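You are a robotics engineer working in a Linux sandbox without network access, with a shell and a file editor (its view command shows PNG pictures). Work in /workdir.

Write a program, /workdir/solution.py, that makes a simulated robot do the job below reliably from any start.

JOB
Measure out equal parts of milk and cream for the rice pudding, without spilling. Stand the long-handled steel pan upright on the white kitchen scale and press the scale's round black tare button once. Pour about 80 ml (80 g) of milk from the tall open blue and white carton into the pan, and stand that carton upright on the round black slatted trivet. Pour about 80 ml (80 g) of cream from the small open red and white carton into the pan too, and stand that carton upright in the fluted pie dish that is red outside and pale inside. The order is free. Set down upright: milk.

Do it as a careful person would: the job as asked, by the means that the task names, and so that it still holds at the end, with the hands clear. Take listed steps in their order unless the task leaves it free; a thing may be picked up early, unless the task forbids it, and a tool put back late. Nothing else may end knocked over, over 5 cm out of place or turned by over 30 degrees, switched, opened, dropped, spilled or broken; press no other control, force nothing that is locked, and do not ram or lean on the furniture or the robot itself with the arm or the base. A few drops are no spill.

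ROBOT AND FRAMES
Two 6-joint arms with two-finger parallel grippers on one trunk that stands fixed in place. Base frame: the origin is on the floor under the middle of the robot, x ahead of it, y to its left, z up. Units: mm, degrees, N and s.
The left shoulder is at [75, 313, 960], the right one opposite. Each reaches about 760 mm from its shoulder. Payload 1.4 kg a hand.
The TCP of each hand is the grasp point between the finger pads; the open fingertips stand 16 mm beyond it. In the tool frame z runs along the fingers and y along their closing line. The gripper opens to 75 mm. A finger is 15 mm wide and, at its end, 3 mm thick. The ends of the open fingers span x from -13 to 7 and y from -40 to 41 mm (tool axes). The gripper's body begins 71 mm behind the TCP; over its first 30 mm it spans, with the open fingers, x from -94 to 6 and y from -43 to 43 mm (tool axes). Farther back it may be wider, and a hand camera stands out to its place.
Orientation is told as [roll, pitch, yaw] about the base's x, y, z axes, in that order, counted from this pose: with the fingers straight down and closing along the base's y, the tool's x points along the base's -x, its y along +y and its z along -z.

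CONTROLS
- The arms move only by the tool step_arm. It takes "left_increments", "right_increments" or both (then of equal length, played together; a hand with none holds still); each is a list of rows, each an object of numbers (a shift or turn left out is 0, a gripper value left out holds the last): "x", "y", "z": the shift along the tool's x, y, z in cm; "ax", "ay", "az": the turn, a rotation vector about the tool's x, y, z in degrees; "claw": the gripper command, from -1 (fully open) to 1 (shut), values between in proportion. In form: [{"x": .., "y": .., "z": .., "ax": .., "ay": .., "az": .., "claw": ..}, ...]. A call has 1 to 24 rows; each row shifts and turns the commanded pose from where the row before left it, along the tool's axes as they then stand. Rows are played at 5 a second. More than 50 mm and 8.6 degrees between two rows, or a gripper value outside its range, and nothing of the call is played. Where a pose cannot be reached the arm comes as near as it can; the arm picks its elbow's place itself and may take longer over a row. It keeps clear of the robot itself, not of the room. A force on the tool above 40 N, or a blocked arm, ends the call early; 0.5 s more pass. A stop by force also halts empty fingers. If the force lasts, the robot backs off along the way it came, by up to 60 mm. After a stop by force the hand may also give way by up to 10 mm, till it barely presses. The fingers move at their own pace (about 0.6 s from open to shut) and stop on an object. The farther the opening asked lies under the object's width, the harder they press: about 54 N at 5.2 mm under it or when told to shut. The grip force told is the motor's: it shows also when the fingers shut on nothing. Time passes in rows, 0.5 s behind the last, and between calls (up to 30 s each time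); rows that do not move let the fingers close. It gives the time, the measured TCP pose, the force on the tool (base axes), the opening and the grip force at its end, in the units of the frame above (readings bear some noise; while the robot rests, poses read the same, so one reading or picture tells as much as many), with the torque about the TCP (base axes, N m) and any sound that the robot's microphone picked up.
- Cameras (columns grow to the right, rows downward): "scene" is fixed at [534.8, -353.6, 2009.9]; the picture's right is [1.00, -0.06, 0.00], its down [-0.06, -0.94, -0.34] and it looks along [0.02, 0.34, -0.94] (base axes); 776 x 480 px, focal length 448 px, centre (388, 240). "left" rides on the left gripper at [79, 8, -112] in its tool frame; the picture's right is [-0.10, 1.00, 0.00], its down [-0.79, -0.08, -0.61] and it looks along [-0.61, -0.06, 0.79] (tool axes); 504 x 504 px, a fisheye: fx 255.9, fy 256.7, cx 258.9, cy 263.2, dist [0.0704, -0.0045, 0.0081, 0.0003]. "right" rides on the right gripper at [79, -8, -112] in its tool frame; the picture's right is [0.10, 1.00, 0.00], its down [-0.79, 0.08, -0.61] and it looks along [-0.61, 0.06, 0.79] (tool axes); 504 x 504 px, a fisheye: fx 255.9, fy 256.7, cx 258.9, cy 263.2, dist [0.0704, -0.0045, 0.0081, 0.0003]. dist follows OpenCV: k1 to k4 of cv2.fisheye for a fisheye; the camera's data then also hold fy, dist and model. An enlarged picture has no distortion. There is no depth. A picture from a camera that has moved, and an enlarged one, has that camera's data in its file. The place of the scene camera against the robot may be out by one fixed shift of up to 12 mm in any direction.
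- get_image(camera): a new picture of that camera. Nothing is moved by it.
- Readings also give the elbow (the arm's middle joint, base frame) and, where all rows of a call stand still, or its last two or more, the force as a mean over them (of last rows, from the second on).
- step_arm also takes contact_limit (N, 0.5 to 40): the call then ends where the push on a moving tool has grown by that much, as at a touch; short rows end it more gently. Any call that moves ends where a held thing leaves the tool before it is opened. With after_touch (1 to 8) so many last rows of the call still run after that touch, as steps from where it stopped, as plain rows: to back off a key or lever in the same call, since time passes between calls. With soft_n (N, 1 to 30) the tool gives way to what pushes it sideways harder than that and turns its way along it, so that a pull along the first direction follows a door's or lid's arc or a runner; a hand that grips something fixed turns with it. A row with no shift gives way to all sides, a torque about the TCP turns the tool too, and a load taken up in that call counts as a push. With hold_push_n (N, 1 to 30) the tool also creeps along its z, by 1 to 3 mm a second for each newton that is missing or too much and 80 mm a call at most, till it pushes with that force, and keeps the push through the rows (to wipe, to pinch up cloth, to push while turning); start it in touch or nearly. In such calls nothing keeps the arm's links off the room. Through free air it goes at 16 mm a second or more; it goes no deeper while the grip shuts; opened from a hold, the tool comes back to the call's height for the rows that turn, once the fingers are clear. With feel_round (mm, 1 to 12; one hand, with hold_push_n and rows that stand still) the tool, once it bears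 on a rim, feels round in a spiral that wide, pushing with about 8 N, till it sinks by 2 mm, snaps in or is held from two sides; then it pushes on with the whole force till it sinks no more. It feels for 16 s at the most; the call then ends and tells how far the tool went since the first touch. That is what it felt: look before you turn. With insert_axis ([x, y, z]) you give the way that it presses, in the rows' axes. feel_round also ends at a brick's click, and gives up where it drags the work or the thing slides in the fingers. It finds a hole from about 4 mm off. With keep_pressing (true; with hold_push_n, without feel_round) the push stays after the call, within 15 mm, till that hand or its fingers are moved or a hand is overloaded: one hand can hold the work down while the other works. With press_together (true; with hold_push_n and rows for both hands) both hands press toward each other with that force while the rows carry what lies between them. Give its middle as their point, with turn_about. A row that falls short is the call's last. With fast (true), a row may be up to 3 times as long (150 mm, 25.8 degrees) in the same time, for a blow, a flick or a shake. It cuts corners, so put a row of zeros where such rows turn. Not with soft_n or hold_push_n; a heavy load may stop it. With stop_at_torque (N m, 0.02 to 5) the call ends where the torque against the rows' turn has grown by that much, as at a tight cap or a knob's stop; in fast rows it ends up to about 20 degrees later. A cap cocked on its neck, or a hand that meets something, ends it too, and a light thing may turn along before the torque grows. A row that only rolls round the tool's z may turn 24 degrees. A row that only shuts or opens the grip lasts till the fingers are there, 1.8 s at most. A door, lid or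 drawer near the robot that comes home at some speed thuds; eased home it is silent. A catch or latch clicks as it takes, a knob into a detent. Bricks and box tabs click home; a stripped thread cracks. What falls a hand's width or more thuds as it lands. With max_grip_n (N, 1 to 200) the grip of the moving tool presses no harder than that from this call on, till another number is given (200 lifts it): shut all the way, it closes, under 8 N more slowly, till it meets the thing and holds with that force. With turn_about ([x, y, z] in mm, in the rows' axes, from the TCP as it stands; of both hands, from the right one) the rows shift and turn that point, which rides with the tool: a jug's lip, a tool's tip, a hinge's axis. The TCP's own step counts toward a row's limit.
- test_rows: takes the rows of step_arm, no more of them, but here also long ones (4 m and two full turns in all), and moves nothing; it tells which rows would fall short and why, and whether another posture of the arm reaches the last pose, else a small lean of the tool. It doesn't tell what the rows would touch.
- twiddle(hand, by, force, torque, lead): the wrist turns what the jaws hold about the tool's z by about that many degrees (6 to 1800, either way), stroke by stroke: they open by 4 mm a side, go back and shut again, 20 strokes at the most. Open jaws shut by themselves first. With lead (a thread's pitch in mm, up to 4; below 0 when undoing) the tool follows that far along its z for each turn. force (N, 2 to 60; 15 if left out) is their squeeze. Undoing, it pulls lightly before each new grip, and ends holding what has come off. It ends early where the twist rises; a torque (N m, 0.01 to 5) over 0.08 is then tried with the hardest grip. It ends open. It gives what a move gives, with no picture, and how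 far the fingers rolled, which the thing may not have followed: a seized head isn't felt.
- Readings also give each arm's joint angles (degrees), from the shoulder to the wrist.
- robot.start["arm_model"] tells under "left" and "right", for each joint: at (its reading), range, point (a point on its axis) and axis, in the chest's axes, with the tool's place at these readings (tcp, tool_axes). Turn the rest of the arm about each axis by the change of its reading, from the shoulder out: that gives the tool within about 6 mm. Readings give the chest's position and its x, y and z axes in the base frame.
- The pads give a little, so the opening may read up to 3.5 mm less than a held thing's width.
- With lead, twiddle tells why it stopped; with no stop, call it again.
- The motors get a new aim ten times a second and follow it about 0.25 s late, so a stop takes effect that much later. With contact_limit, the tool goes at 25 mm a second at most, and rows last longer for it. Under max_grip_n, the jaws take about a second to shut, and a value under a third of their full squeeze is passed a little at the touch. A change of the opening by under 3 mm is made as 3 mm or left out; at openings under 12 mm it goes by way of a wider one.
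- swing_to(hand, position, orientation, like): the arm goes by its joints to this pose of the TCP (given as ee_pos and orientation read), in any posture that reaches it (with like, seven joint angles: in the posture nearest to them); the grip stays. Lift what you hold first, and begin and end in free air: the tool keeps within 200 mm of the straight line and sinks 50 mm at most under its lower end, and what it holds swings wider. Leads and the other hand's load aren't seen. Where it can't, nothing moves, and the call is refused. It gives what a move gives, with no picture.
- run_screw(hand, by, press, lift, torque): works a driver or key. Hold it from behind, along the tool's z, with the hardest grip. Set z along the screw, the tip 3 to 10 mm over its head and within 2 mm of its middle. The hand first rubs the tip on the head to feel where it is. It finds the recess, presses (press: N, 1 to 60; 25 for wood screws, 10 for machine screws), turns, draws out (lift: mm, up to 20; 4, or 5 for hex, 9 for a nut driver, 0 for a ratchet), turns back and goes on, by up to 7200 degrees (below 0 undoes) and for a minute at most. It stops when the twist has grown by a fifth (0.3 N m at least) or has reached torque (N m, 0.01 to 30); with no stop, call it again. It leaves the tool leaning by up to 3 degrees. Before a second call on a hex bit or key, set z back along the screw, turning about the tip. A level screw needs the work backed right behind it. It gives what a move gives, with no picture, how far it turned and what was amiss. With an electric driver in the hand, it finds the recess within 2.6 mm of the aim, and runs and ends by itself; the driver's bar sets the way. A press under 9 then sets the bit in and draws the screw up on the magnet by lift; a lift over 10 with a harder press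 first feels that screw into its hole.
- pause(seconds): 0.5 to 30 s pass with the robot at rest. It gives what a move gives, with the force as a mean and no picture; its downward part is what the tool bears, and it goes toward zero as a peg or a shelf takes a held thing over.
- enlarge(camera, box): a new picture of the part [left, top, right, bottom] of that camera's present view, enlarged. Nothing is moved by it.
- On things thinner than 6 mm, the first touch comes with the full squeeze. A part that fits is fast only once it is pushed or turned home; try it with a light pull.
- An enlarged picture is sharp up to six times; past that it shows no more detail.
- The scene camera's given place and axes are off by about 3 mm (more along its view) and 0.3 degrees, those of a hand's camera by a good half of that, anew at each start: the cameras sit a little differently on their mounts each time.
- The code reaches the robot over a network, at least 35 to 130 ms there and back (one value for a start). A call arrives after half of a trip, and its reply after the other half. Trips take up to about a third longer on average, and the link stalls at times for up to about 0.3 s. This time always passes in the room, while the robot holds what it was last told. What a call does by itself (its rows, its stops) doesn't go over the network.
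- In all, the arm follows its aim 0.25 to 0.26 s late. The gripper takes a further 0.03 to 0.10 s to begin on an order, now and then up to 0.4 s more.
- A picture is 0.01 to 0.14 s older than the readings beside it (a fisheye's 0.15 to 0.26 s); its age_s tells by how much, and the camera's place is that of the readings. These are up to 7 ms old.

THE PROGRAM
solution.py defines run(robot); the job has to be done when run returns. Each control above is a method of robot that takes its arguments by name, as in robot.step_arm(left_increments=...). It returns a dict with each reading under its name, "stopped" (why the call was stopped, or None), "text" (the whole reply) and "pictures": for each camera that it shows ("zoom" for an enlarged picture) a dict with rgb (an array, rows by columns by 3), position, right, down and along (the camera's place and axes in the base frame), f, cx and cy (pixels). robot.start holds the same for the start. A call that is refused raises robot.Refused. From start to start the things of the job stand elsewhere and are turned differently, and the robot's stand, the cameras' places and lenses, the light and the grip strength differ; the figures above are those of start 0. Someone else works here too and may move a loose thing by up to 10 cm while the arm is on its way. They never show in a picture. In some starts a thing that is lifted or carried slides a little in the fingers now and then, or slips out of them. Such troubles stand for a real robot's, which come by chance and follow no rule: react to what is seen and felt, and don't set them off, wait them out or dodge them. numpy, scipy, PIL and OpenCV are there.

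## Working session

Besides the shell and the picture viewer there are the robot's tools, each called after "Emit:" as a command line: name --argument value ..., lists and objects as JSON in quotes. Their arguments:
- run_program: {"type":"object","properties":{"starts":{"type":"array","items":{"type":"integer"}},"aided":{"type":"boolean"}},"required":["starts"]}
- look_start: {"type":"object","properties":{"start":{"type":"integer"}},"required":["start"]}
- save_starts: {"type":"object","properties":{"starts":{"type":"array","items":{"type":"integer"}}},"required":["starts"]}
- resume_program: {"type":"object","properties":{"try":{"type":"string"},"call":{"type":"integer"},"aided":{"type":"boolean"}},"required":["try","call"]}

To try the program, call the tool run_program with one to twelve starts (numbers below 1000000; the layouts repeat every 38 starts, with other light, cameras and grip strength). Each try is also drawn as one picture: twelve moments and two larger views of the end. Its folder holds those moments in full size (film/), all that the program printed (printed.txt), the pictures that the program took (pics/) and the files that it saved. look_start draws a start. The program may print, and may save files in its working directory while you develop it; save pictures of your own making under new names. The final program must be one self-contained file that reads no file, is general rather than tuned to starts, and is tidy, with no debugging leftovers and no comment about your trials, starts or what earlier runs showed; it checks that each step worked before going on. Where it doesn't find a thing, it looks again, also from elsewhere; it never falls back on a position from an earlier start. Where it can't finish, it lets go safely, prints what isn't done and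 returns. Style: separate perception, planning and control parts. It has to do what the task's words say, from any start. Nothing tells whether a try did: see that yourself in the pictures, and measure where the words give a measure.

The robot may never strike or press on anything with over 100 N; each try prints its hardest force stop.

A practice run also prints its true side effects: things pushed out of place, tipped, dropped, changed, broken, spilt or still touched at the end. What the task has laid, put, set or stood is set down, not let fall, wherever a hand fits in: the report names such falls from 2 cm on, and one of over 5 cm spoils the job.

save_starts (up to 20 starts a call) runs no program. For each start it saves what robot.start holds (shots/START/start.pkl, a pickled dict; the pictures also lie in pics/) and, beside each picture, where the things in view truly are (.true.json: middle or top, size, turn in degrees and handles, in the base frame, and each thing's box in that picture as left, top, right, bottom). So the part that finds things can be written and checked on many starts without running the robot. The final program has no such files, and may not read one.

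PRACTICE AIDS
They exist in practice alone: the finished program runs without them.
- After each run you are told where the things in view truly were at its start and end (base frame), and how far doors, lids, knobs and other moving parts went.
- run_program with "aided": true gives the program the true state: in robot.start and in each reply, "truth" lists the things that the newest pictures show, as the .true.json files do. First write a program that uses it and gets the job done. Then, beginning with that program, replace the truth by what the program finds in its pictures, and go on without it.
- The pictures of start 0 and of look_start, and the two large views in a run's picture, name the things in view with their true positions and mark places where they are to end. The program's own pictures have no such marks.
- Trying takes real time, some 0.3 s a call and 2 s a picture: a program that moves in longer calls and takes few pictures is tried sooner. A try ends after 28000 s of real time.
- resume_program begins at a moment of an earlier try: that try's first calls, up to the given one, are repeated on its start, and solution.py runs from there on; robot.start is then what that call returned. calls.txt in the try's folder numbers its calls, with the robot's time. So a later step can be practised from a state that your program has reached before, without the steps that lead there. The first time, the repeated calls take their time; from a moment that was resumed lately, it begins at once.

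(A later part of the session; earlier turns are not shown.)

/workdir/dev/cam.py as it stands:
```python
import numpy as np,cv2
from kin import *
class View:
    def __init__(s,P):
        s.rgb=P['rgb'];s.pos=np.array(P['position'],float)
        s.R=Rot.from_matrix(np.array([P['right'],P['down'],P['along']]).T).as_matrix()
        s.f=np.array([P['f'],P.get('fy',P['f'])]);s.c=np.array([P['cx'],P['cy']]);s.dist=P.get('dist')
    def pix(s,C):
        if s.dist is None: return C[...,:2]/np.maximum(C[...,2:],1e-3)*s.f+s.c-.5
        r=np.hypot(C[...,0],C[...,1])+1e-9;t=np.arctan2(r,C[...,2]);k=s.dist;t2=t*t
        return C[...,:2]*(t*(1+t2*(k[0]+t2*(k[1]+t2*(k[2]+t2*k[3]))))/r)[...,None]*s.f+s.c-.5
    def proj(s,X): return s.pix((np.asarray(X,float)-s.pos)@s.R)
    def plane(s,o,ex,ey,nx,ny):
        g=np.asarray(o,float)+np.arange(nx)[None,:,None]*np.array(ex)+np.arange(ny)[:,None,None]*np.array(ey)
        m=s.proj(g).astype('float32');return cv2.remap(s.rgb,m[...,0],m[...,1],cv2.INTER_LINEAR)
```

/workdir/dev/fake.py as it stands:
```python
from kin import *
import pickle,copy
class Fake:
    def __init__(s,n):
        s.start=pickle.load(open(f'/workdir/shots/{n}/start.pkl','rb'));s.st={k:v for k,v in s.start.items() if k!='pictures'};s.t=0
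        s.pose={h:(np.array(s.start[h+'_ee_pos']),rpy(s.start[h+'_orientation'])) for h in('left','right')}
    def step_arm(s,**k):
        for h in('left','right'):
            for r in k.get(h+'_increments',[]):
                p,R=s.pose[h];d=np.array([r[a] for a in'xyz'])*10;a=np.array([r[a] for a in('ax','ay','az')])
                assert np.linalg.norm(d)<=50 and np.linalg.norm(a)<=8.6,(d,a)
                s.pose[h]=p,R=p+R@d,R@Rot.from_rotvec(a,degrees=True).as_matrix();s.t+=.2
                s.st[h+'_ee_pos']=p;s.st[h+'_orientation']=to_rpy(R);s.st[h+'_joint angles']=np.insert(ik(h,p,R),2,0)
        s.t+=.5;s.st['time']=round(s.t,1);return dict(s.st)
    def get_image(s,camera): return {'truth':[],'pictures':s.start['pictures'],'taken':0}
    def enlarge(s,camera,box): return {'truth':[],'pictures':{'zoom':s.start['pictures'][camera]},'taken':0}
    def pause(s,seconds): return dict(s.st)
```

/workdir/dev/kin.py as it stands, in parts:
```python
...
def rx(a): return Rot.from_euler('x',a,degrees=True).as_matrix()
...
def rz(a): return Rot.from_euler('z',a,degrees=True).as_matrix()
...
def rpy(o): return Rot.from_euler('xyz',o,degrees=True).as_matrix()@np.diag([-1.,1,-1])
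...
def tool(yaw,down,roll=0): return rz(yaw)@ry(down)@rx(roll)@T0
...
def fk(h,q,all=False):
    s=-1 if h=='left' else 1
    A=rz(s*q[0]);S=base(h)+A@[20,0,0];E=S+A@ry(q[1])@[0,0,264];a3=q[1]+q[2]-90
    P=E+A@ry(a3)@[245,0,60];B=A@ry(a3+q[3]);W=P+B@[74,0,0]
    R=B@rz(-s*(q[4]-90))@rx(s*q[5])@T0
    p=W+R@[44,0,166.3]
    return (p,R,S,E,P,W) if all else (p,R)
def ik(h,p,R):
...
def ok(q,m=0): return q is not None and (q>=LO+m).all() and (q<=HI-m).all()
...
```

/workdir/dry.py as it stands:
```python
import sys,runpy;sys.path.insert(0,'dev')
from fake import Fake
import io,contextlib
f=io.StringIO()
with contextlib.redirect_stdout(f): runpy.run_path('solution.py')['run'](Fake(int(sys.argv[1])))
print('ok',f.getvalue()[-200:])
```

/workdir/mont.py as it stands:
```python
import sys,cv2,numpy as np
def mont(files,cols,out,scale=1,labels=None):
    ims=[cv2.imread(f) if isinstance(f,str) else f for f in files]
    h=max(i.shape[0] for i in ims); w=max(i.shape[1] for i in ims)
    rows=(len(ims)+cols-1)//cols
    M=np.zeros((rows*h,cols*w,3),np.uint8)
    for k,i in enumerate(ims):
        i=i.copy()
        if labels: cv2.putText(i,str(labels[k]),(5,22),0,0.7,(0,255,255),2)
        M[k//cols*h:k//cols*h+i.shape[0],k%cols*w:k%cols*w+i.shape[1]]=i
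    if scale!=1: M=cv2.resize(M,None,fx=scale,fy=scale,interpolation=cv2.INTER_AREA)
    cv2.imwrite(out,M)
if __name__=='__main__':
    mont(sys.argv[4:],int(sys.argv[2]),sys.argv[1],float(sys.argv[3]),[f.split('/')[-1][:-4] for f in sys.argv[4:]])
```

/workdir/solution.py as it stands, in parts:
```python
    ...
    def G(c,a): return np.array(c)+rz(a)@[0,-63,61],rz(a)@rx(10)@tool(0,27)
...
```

Emit:
run_program --starts '[13]' --aided true

```text
start 13: the program ran to its end; ended at 101 s after 92 calls; force stops 0; side effects: none; picture: runs/009_start13/film.png
truly, at the start (base frame, mm): milk pan middle [483.0, 325.0, 949.0], turned 90.0 degrees; kitchen scale pan top [588.0, -20.0, 918.0], turned -90.0 degrees; kitchen scale tare button middle [484.0, -75.0, 919.0], slid to -0.0 (shut 0.0, open 2.0); milk carton middle [625.0, 137.0, 1016.0], turned -66.0 degrees; trivet middle [615.0, 330.0, 909.0], turned -90.0 degrees; heavy cream carton middle [526.0, -268.0, 966.0], turned -119.0 degrees; pie dish middle [735.0, -296.0, 922.0], turned -95.0 degrees; lid middle [450.0, 750.0, 905.0], turned -90.0 degrees; dish cupboard drawer middle [596.0, -276.0, 779.0], slid to -0.0 (shut 0.0, open 465.0); salt shaker middle [666.0, 606.0, 935.0], turned -90.0 degrees; kitchen scale middle [570.0, -20.0, 909.0], turned -90.0 degrees; cinnamon sugar jar middle [694.0, 470.0, 981.0], turned -90.0 degrees; left pantry cupboard door middle [401.0, 648.0, 510.0], turned to 0.0 degrees (shut 0.0, open 108.0); slow cooker dial middle [703.0, 350.0, 943.0], turned to 0.0 degrees (shut 0.0, open 180.0); mixing bowl middle [711.0, 726.0, 974.0], turned -90.0 degrees; mesh strainer middle [670.0, 759.0, 1018.0], turned -38.0 degrees
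truly, at the end (base frame, mm): milk pan middle [661.0, -15.0, 967.0], turned 3.0 degrees; kitchen scale pan top [588.0, -20.0, 918.0], turned -90.0 degrees; kitchen scale tare button middle [484.0, -75.0, 919.0], slid to -0.0 (shut 0.0, open 2.0); milk carton middle [625.0, 137.0, 1016.0], turned -66.0 degrees; trivet middle [615.0, 330.0, 909.0], turned -90.0 degrees; heavy cream carton middle [526.0, -268.0, 966.0], turned -119.0 degrees; pie dish middle [735.0, -296.0, 922.0], turned -95.0 degrees; kitchen scale middle [570.0, -20.0, 909.0], turned -90.0 degrees; dish cupboard drawer middle [596.0, -276.0, 779.0], slid to -0.0 (shut 0.0, open 465.0); slow cooker dial middle [703.0, 350.0, 943.0], turned to 0.0 degrees (shut 0.0, open 180.0)
truly, parts that move: kitchen scale tare button slides from 0 (shut) to 2 (open) mm: -0 at the start, -0 to 2 on the way, -0 at the end; dish cupboard drawer slides from 0 (shut) to 465 (open) mm: -0 at the start, -0 to -0 on the way, -0 at the end; left pantry cupboard door turns from 0 (shut) to 108 (open) degrees: 0 at the start, 0 to 0 on the way, 0 at the end; slow cooker dial turns from 0 (shut) to 180 (open) degrees: 0 at the start, 0 to 0 on the way, 0 at the end
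192.3 960.7] err [-0.1  0.4 -0.3] [ 0.5 -0.2  0.4] F [-0.35, 1.14, 1.78] [-0.06, 0.27, 0.01] gap 7.6 55.8  [([475.0, 329.0, 951.0], 93.0, 1, 900.0, {})]
lift 50.6 [ 506.2  192.3 1051.3] err [-0.4  0.4  0.3] [0.2 0.3 0. ] F [1.7, -1.3, -4.5] [-0.38, -0.08, 0.0] gap 7.6 56.4  [([477.0, 325.0, 1036.0], 92.0, 2, 982.0, {})]
bias [-0.1 -1.7 -1.1 -1.8  2.9 -2.5] [ 0.3  0.6  0.3 -0.2  0.5  0.4] [ 27.4  10.7  93.7  27.9 138.5  26.5]
over 63.0 [ 531.   -47.  1020.3] err [ 0.1 -0.4 -0.7] [ 0.2 -0.  -0.1] F [0.0, -0.8, -2.2] [-0.02, 0.36, 0.01] gap 7.6 56.7  [([660.0, -15.0, 1005.0], 2.0, 2, 952.0, {})]
bias [-0.1 -1.3 -0.7 -5.9 -0.3 -1.8] [ 30.4  27.3  81.2   9.9  63.5 -23.3]
down 65.7 [531.8 -46.6 980.6] err [0.9 0.  7.6] [-0.4 -1.1 -0.1] F [-1.4, -0.4, -1.7] [0.02, 0.4, 0.02] gap 7.6 55.8  [([661.0, -16.0, 969.0], 2.0, 2, 917.0, {})]
relax 69.8 [531.5 -46.5 978.9] err [0.6 0.2 5.9] [-0.4 -0.9 -0. ] F [-5.1, 2.4, 0.6] [0.25, 0.13, 0.05] gap 7.3 56.0  [([661.0, -16.0, 969.0], 2.0, 1, 918.0, {})]
off 72.8 [ 532.1  -47.2 1049.6] err [  1.2  -0.6 -11.4] [ 0.5  0.9 -0.1] F [-3.5, 1.3, -3.7] [-0.09, -0.12, 0.0] gap 26.4 0.1  [([661.0, -15.0, 967.0], 3.0, 0, 918.0, {})]
button 85.2 [479.  -76.3 966.4] err [ 0.3  1.2 -0. ] [ 0.2 -0.2  0.1] F [0.0, -0.1, 0.4] [0.01, -0.01, 0.03] gap 0.0 38.5  
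press1 89.9 [478.6 -77.5 938.1] err [-0.1 -0.   1.7] [ 0.1 -0.   0. ] F [0.6, 0.1, 5.0] [-0.02, 0.09, 0.0] gap 0.0 38.2  
[2.0] None
press2 91.0 [478.7 -77.8 938.1] err [ 0.  -0.3  1.7] [-0.  -0.1 -0. ] F [-1.7, -0.8, 4.3] [0.06, 0.01, 0.01] gap 0.0 37.9  
[2.0] None
press3 92.0 [478.6 -77.5 938.1] err [-0.1 -0.   1.7] [ 0.1 -0.   0. ] F [-2.8, -2.7, 5.9] [0.04, 0.01, 0.02] gap 0.0 38.4  
[2.0] None
press4 93.0 [478.6 -77.5 938.1] err [-0.1 -0.   1.7] [ 0.1 -0.   0. ] F [-1.5, -1.1, 6.2] [0.02, 0.04, 0.0] gap 0.0 37.6  
[2.0] None
press5 94.1 [478.1 -77.6 937.2] err [-0.5 -0.2  0.8] [ 0.   0.2 -0.1] F [-4.1, -1.9, 6.3] [-0.02, -0.01, 0.01] gap 0.0 37.6  
[2.0] None
press6 95.1 [477.8 -77.2 936.7] err [-0.8  0.3  0.3] [-0.1  0.1 -0. ] F [-0.8, -1.0, 9.2] [-0.02, 0.05, -0.02] gap 0.0 38.0  
[2.0] None
press3 96.2 [478.3 -77.  938.1] err [-0.4  0.5  1.7] [ 0. -0. -0.] F [-3.3, -2.0, 5.1] [-0.01, -0.03, 0.01] gap 0.0 38.2  
[2.0] None
press0 97.2 [479.  -77.5 938.3] err [ 0.3 -0.   1.9] [ 0.1 -0.1 -0.1] F [-3.3, -2.1, 3.2] [0.0, -0.03, 0.0] gap 0.0 38.0  
[2.0] None
up 98.4 [476.9 -78.4 985.7] err [ -1.8  -0.9 -10.7] [-0.6  1.2  0. ] F [-2.8, -1.8, -3.6] [0.04, -0.1, 0.04] gap 0.0 38.1
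```

```bash
cd /workdir; python3 - <<'E'
from mont import *
import glob,pickle
np.set_printoptions(precision=2,suppress=True,linewidth=200)
log,Z,FR=pickle.load(open('runs/009_start13/log.pkl','rb'))
for c,m in FR[:18]: print(c-FR[0][0],m-c)
ims=[cv2.resize(z['pictures']['zoom']['rgb'][...,::-1],None,fx=.4,fy=.4) for t,z in Z]
k=[0,1,2,3,8,10,11]
mont([ims[i] for i in k],4,'v/a.png',1,[Z[i][0] for i in k])
print(len(open('runs/009_start13/calls.txt').readlines()))
E
```

```text
[0. 0. 0. 0. 0. 0.] [-0.18 -0.82  0.58  0.65  0.45 -0.51]
[ 0.3  0.3 -0.3  0.3  0.3  0.3] [-0.28 -0.74  0.93 -0.07  0.17 -0.  ]
[ 0.6  0.6 -0.6  0.6  0.6  0.6] [-0.15 -0.54  0.26  0.19 -0.01 -0.24]
[ 0.9  0.9 -0.9  0.9  0.9  0.9] [-0.25 -0.58  0.55 -0.12 -0.17 -0.16]
[ 1.2  1.2 -1.2  1.2  1.2  1.2] [-0.22 -0.78  0.76 -0.34 -0.33 -0.47]
[ 1.5  1.5 -1.5  1.5  1.5  1.5] [-0.14 -1.1   1.18 -0.75 -0.19 -0.14]
[ 1.8  1.8 -1.8  1.8  1.8  1.8] [-0.19 -0.55  0.12  0.07 -0.28 -0.47]
[ 1.5  1.5 -1.5  1.5  1.5  1.5] [ 0.02 -0.22 -0.26  0.42 -0.07 -0.17]
[ 1.2  1.2 -1.2  1.2  1.2  1.2] [ 0.14 -0.03 -0.4   0.46  0.23  0.11]
[ 0.9  0.9 -0.9  0.9  0.9  0.9] [ 0.34  0.34 -0.11  0.11  0.45  0.37]
[ 0.6  0.6 -0.6  0.6  0.6  0.6] [ 0.21  0.61 -0.39  0.17  0.22  0.52]
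[ 0.3  0.3 -0.3  0.3  0.3  0.3] [ 0.17  0.88 -0.66  0.52  0.21  0.71]
[0. 0. 0. 0. 0. 0.] [ 0.17  1.02 -0.57  0.48  0.12  0.44]
[-0.3 -0.3  0.3 -0.3 -0.3 -0.3] [ 0.26  0.62 -0.04  0.17  0.44  0.43]
[-0.6 -0.6  0.6 -0.6 -0.6 -0.6] [ 0.23  0.92 -0.46  0.59  0.42  0.26]
[-0.9 -0.9  0.9 -0.9 -0.9 -0.9] [ 0.15  0.89 -0.33  0.12  0.09  0.42]
[-1.2 -1.2  1.2 -1.2 -1.2 -1.2] [ 0.37  0.83 -0.62  0.52  0.35  0.46]
[-1.5 -1.5  1.5 -1.5 -1.5 -1.5] [ 0.04  0.77 -0.44  0.65 -0.01  0.33]
92
```

View /workdir/v/a.png

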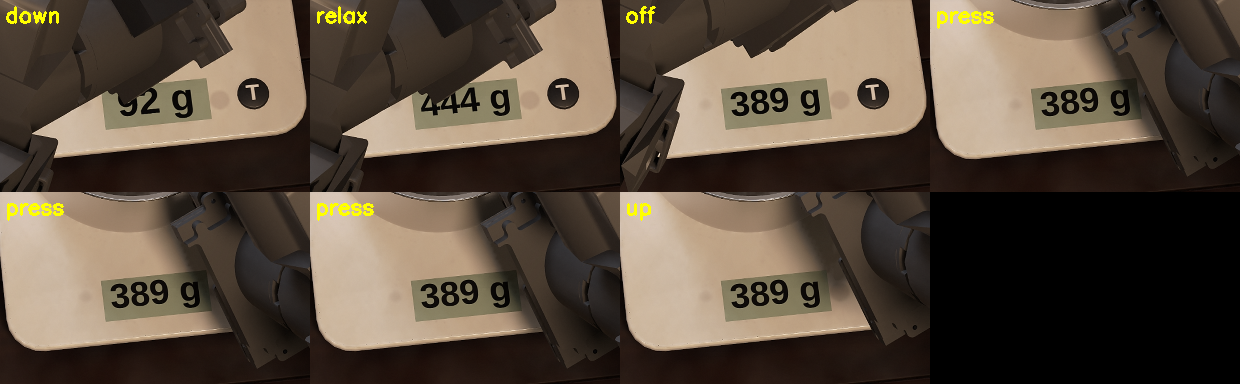

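```bash
cd /workdir
ls runs/009_start13/film; python3 -c "
from mont import *
import glob
f=sorted(glob.glob('runs/009_start13/film/*'));i=cv2.imread(f[-1]);print(i.shape)
j=cv2.imread('runs/009_start13/film.png');print(j.shape);cv2.imwrite('v/a.png',j[j.shape[0]*3//5:])"
```

```text
00_0s.png
01_12s.png
02_23s.png
03_37s.png
04_44s.png
05_51s.png
06_56s.png
07_63s.png
08_70s.png
09_80s.png
10_92s.png
11_101s.png
(400, 640, 3)
(1000, 1280, 3)
```

View /workdir/v/a.png

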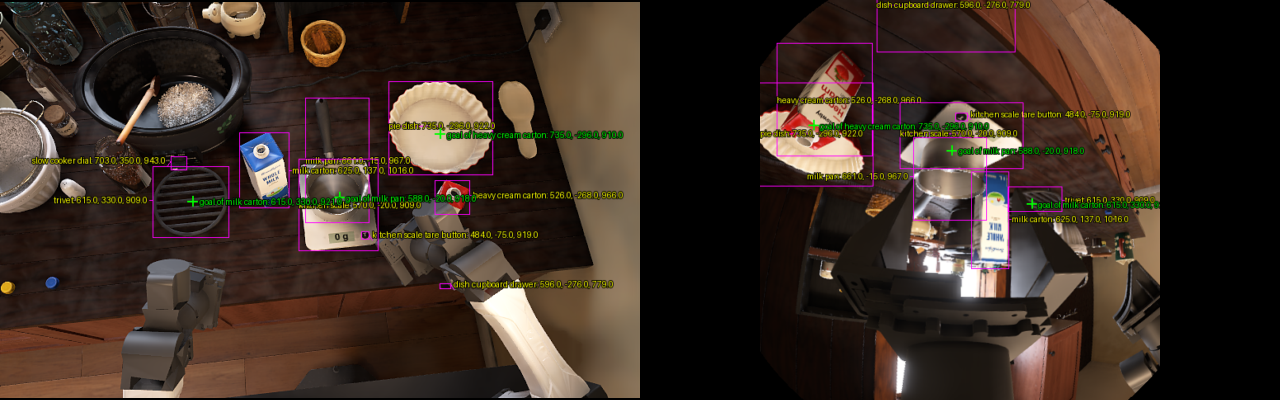

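```bash
cd /workdir
cat > dev/mot3.py <<'E'
from kin import *
import pickle
from cam import View
np.set_printoptions(precision=1,suppress=True,linewidth=200)
K=np.array([80,80,80,10,10,10.]);DB=np.array([.2,.7,.55,.35,.25,.3])
DQ={'left':[.6,2.1,-2.4,1.8,.9,-2],'right':[-1.3,0,-.6,1.5,-1.7,2.4]}
class Arm:
    def __init__(s,robot,h,dq=None):
        s.r=robot;s.h=h;s.dq=np.array(dq if dq is not None else DQ[h]);s.last=robot.start;s.claw=-1
        s.cp,s.cR=s.read();s.aim=ik(h,s.cp,s.cR)+s.dq;s.bias=np.zeros(6);s.dir=np.zeros(6);s.force=np.zeros(3);s.com=np.zeros(3)
    def read(s): return np.array(s.last[s.h+'_ee_pos']),rpy(s.last[s.h+'_orientation'])
    def q(s): return ik(s.h,*s.read())+s.dq
    def true(s): return fk(s.h,s.q())
    def goal(s): return fk(s.h,s.aim)
    def sag(s,q):
        def pt(q):
            p,R=fk(s.h,q);return p+R@s.com
        J=np.array([(pt(q+e*.01)-pt(q))/np.radians(.01)/1000 for e in np.eye(6)])
        return np.degrees(J@s.force/K)
    def play(s,qs,**k):
        rows=[]
        for q in qs:
            assert q is not None and ok(q-s.dq,-1),q
            d=q-s.aim;s.dir=np.where(abs(d)>.03,np.sign(d),s.dir);s.aim=q
            p,R=fk(s.h,q-s.dq+s.bias+s.dir*DB-s.sag(q))
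            n=int(max(np.linalg.norm(p-s.cp)/45,np.degrees(Rot.from_matrix(s.cR.T@R).magnitude())/8))+1
            for m in range(n,0,-1):
                d=s.cR.T@(p-s.cp)/m;a=Rot.from_matrix(s.cR.T@R).as_rotvec(degrees=True)/m
                rows.append(dict(zip(('x','y','z','ax','ay','az','claw'),map(float,[*d/10,*a,s.claw]))));s.cp=s.cp+s.cR@d;s.cR=s.cR@Rot.from_rotvec(a,degrees=True).as_matrix()
        for i in range(0,len(rows),24):
            s.last=s.r.step_arm(**{s.h+'_increments':rows[i:i+24]},**k)
            if s.last['stopped']: print('STOP',s.last['text']);break
    def path(s,poses,**k): s.play([ik(s.h,np.array(p,float),R) for p,R in poses],**k)
    def to(s,p,R,mm=25,deg=5,**k):
        p0,R0=s.goal();p=np.array(p,float);v=Rot.from_matrix(R0.T@R).as_rotvec()
        n=int(max(np.linalg.norm(p-p0)/mm,np.degrees(np.linalg.norm(v))/deg))+1
        s.path([(p0+(p-p0)*t,R0@Rot.from_rotvec(v*t).as_matrix()) for t in np.arange(1,n+1)/n],**k)
    def jto(s,p,R,step=3.5):
        a,b=s.aim,ik(s.h,np.array(p,float),R);n=int(abs(a-b).max()/step)+1
        s.play([a+(b-a)*t for t in np.arange(1,n+1)/n])
    def trim(s,n=2,g=.9):
        for i in range(n):
            e=s.aim-s.q();big=abs(e)>.12;turn=big&(np.sign(e)!=s.dir)
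            s.bias+=np.where(big,g*e,0);s.dir=np.where(big,np.sign(e),s.dir);s.play([s.aim]*2)
    def grip(s,c,n=4,**k): s.claw=c;s.play([s.aim]*n,**k)
    def say(s,tag,name=None):
        p,R=s.true();g,G=s.goal();l=s.last;h=s.h;x=''
        if name:
            r=s.r.get_image(camera='scene');x=[(t['centre'],t['yaw'],t['tilt'],{k:v for k,v in t.items() if k not in('name','centre','size','yaw','tilt','foot_top_z','handles','box')}) for t in r['truth'] if t['name']==name]
        print(tag,l['time'],p,'err',p-g,'dq',s.q()-s.aim,'bias',s.bias,'F',l.get(h+'_mean force',l[h+'_wrist_force']),'gap',l[h+'_finger_gap'],l[h+'_grasp_force'],x)
    def zoom(s,X,r):
        P=s.r.start['pictures'][s.h] if 'pictures' in s.r.start and s.h in s.r.start['pictures'] else s.r.get_image(camera=s.h)['pictures'][s.h]
        v=View(P);p,R=s.true();sg=1 if s.h=='left' else -1
        v.pos=p+R@[79,8*sg,-111.5];v.R=R@np.array([[-.098*sg,.995,0],[-.787,-.078*sg,-.612],[-.609,-.06*sg,.791]]).T
        u=v.proj(X);r=r*256/np.linalg.norm(X-v.pos);return [int(x) for x in (u[0]-r,u[1]-r,u[0]+r,u[1]+r)]
E
cat > solution.py <<'E'
import sys; sys.path.insert(0,'/workdir/dev')
from mot3 import *
def run(robot):
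    Z=[]
    if 'left_ee_pos' not in robot.start: robot.start=robot.pause(seconds=.5)
    L=Arm(robot,'left');R=Arm(robot,'right');N='milk carton'
    R.jto([368,-118,1104],tool(40,55));box=R.zoom(np.array([484,-20,918.]),60)
    def shot(tag):
        z=robot.enlarge(camera='right',box=box);Z.append((tag,z['taken'],z['pictures']['zoom'],L.true(),L.last['time'],[t for t in z['truth'] if t['name'] in(N,'milk pan')]))
    g=np.array([-3,0,115.]);Tg=tool(0,15)
    def G(c,Rc): return np.array(c)+Rc@g,Rc@Tg
    c=np.array([625,137,900.]);Rc=rz(24)
    L.jto(*G(c+Rc@[-110,0,70],Rc));L.to(*G(c+Rc@[-110,0,0],Rc));L.trim(2);L.say('pre');robot.get_image(camera='left')
    L.to(*G(c+Rc@[-62,0,0],Rc),10);L.trim(2);L.say('pre2');robot.get_image(camera='left')
    robot.enlarge(camera='scene',box=[230,200,400,340])
    L.to(*G(c,Rc),6);L.say('in',N);robot.get_image(camera='left')
    L.grip(1,4);L.say('grip',N)
    L.force=np.array([0,0,-5.]);L.com=Tg.T@[3,0,-40];L.to(*G(c+[0,0,50],Rc),8);L.grip(1,3);L.say('lift',N);L.trim(3);L.say('trim',N);robot.get_image(camera='left')
    def P(th):
        Rc=rz(-15)@rx(th);lip=np.array([588,-15,0.])+rz(-15)@[0,15+max(0,30-th)*3,0]
        lip[2]=max(1075,945+233*np.cos(np.radians(th))+23*np.sin(np.radians(th)))
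        return G(lip-Rc@[0,-10,233],Rc)
    L.to(*P(0),15);L.path([P(t) for t in range(3,40,3)]);L.trim(2);L.say('40',N);shot(39)
    robot.enlarge(camera='scene',box=[230,160,440,320])
    for th in range(42,88,3):
        L.path([P(th-2),P(th-1),P(th)]);shot(th)
        if th%9==0: L.say(th,N)
        if th>=69:
            robot.pause(seconds=1);shot(th+.1)
    robot.enlarge(camera='scene',box=[230,160,440,320]);robot.get_image(camera='right');robot.get_image(camera='left')
    L.path([P(t) for t in range(84,30,-4)]);shot(0);robot.pause(seconds=2);shot(0)
    pickle.dump(Z,open('log.pkl','wb'))
E
python3 dry.py 13; rm -f log.pkl
```

```text
ok 1  1.2] F [0.2, 0.6, 0.4] gap 74.9 0.0 []
81 46.7 [ 618.1  114.2 1061.5] err [-1.4 -0.1 -4.9] dq [-0.  -0.1  1.1 -0.4 -0.6 -1.4] bias [ 0.2  2.6  2.   5.3 -1.1  1.2] F [0.2, 0.6, 0.4] gap 74.9 0.0 []
```

Emit:
resume_program --try "runs/009_start13" --call 92 --aided true

```text
start 13: the program crashed; ended at 132 s after 31 calls; force stops 0; side effects: milk carton tipped; milk carton is still touched; picture: runs/010_start13/film.png
truly, at the start (base frame, mm): milk pan middle [483.0, 325.0, 949.0], turned 90.0 degrees; kitchen scale pan top [588.0, -20.0, 918.0], turned -90.0 degrees; kitchen scale tare button middle [484.0, -75.0, 919.0], slid to -0.0 (shut 0.0, open 2.0); milk carton middle [625.0, 137.0, 1016.0], turned -66.0 degrees; trivet middle [615.0, 330.0, 909.0], turned -90.0 degrees; heavy cream carton middle [526.0, -268.0, 966.0], turned -119.0 degrees; pie dish middle [735.0, -296.0, 922.0], turned -95.0 degrees; lid middle [450.0, 750.0, 905.0], turned -90.0 degrees; dish cupboard drawer middle [596.0, -276.0, 779.0], slid to -0.0 (shut 0.0, open 465.0); salt shaker middle [666.0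, 606.0, 935.0], turned -90.0 degrees; kitchen scale middle [570.0, -20.0, 909.0], turned -90.0 degrees; cinnamon sugar jar middle [694.0, 470.0, 981.0], turned -90.0 degrees; left pantry cupboard door middle [401.0, 648.0, 510.0], turned to 0.0 degrees (shut 0.0, open 108.0); slow cooker dial middle [703.0, 350.0, 943.0], turned to 0.0 degrees (shut 0.0, open 180.0); mixing bowl middle [711.0, 726.0, 974.0], turned -90.0 degrees; mesh strainer middle [670.0, 759.0, 1018.0], turned -38.0 degrees
truly, at the end (base frame, mm): milk pan middle [661.0, -15.0, 967.0], turned 3.0 degrees; kitchen scale pan top [588.0, -20.0, 918.0], turned -90.0 degrees; kitchen scale tare button middle [484.0, -75.0, 919.0], slid to -0.0 (shut 0.0, open 2.0); milk carton middle [612.0, 83.0, 1053.0], turned -102.0 degrees; trivet middle [615.0, 330.0, 909.0], turned -90.0 degrees; heavy cream carton middle [526.0, -268.0, 966.0], turned -119.0 degrees; pie dish middle [735.0, -296.0, 922.0], turned -95.0 degrees; kitchen scale middle [570.0, -20.0, 909.0], turned -90.0 degrees; slow cooker dial middle [703.0, 350.0, 943.0], turned to 0.0 degrees (shut 0.0, open 180.0); stoneware crock middle [850.0, 350.0, 1008.0], turned -90.0 degrees; slow cooker middle [849.0, 350.0, 983.0], turned -90.0 degrees; wooden spoon middle [802.0, 410.0, 1042.0], turned -5.0 degrees; cinnamon sugar jar middle [694.0, 470.0, 981.0], turned -90.0 degrees; dish cupboard drawer middle [596.0, -276.0, 779.0], slid to -0.0 (shut 0.0, open 465.0); cinnamon stick middle [1008.0, -21.0, 927.0], turned 106.0 degrees; small basket middle [1009.0, -33.0, 933.0], turned -90.0 degrees
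truly, parts that move: kitchen scale tare button slides from 0 (shut) to 2 (open) mm: -0 at the start, -0 to 2 on the way, -0 at the end; dish cupboard drawer slides from 0 (shut) to 465 (open) mm: -0 at the start, -0 to -0 on the way, -0 at the end; left pantry cupboard door turns from 0 (shut) to 108 (open) degrees: 0 at the start, 0 to 0 on the way, 0 at the end; slow cooker dial turns from 0 (shut) to 180 (open) degrees: 0 at the start, 0 to 0 on the way, 0 at the end
pre 109.4 [ 522.2   91.6 1014.1] err [ 0.4  0.6 -0.9] dq [-0.1  0.1  0.1 -0.2  0.   0.2] bias [-0.2  0.   0.5 -1.1 -0.2 -0.1] F [-0.2, -0.5, 2.0] gap 74.6 0.0 
pre2 113.0 [ 566.   111.  1015.1] err [0.4 0.4 0.1] dq [-0.1  0.  -0.1 -0.   0.  -0.1] bias [-0.3  0.5  0.1 -0.9 -0.  -0.1] F [-4.12, 2.13, -0.98] gap 74.6 0.1 
in 116.0 [ 623.1  134.9 1014.1] err [ 0.8 -0.8 -0.9] dq [ 0.   0.2  0.1 -0.4 -0.1  0.1] bias [-0.3  0.5  0.1 -0.9 -0.  -0.1] F [-6.8, 1.9, -1.5] gap 74.6 0.3 [([627.0, 137.0, 1017.0], -63.0, 0, {})]
grip 117.7 [ 623.7  134.  1014.5] err [ 1.4 -1.7 -0.5] dq [ 0.   0.2  0.1 -0.7 -0.4 -0.2] bias [-0.3  0.5  0.1 -0.9 -0.  -0.1] F [-6.21, 2.43, -0.03] gap 66.7 55.9 [([626.0, 139.0, 1017.0], -64.0, 1, {})]
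lift 121.1 [ 628.8  135.5 1089.2] err [ 6.6 -0.3 24.2] dq [-0.2 -0.5 -1.4 -3.1  0.5 -0.1] bias [-0.3  0.5  0.1 -0.9 -0.  -0.1] F [-0.19, 0.09, -4.35] gap 66.7 56.1 [([631.0, 140.0, 1090.0], -63.0, 5, {})]
trim 124.1 [ 622.7  135.3 1065. ] err [ 0.4 -0.5  0. ] dq [ 0.   0.1 -0.1 -0.1  0.1  0.2] bias [-0.1  1.5  0.6  2.6 -0.7  0.2] F [0.6, 0.5, -0.5] gap 66.7 56.2 [([625.0, 142.0, 1066.0], -63.0, 1, {})]
40 131.5 [ 610.2   80.6 1052.4] err [-0.   1.1 -2.7] dq [-0.1  0.1  0.2  0.1 -0.2 -0. ] bias [-0.1  1.5  1.   3.  -0.6  0.7] F [-3.8, 2.6, -3.9] gap 66.7 56.5 [([612.0, 83.0, 1053.0], -102.0, 39, {})]
Traceback (most recent call last):
  File "solution.py", line 23, in run
    L.to(*P(0),15);L.path([P(t) for t in range(3,40,3)]);L.trim(2);L.say('40',N);shot(39)
                                                                                 ~~~~^^^^
  File "solution.py", line 9, in shot
    z=robot.enlarge(camera='right',box=box);Z.append((tag,z['taken'],z['pictures']['zoom'],L.true(),L.last['time'],[t for t in z['truth'] if t['name'] in(N,'milk pan')]))
                                                          ~^^^^^^^^^
KeyError: 'taken'
```

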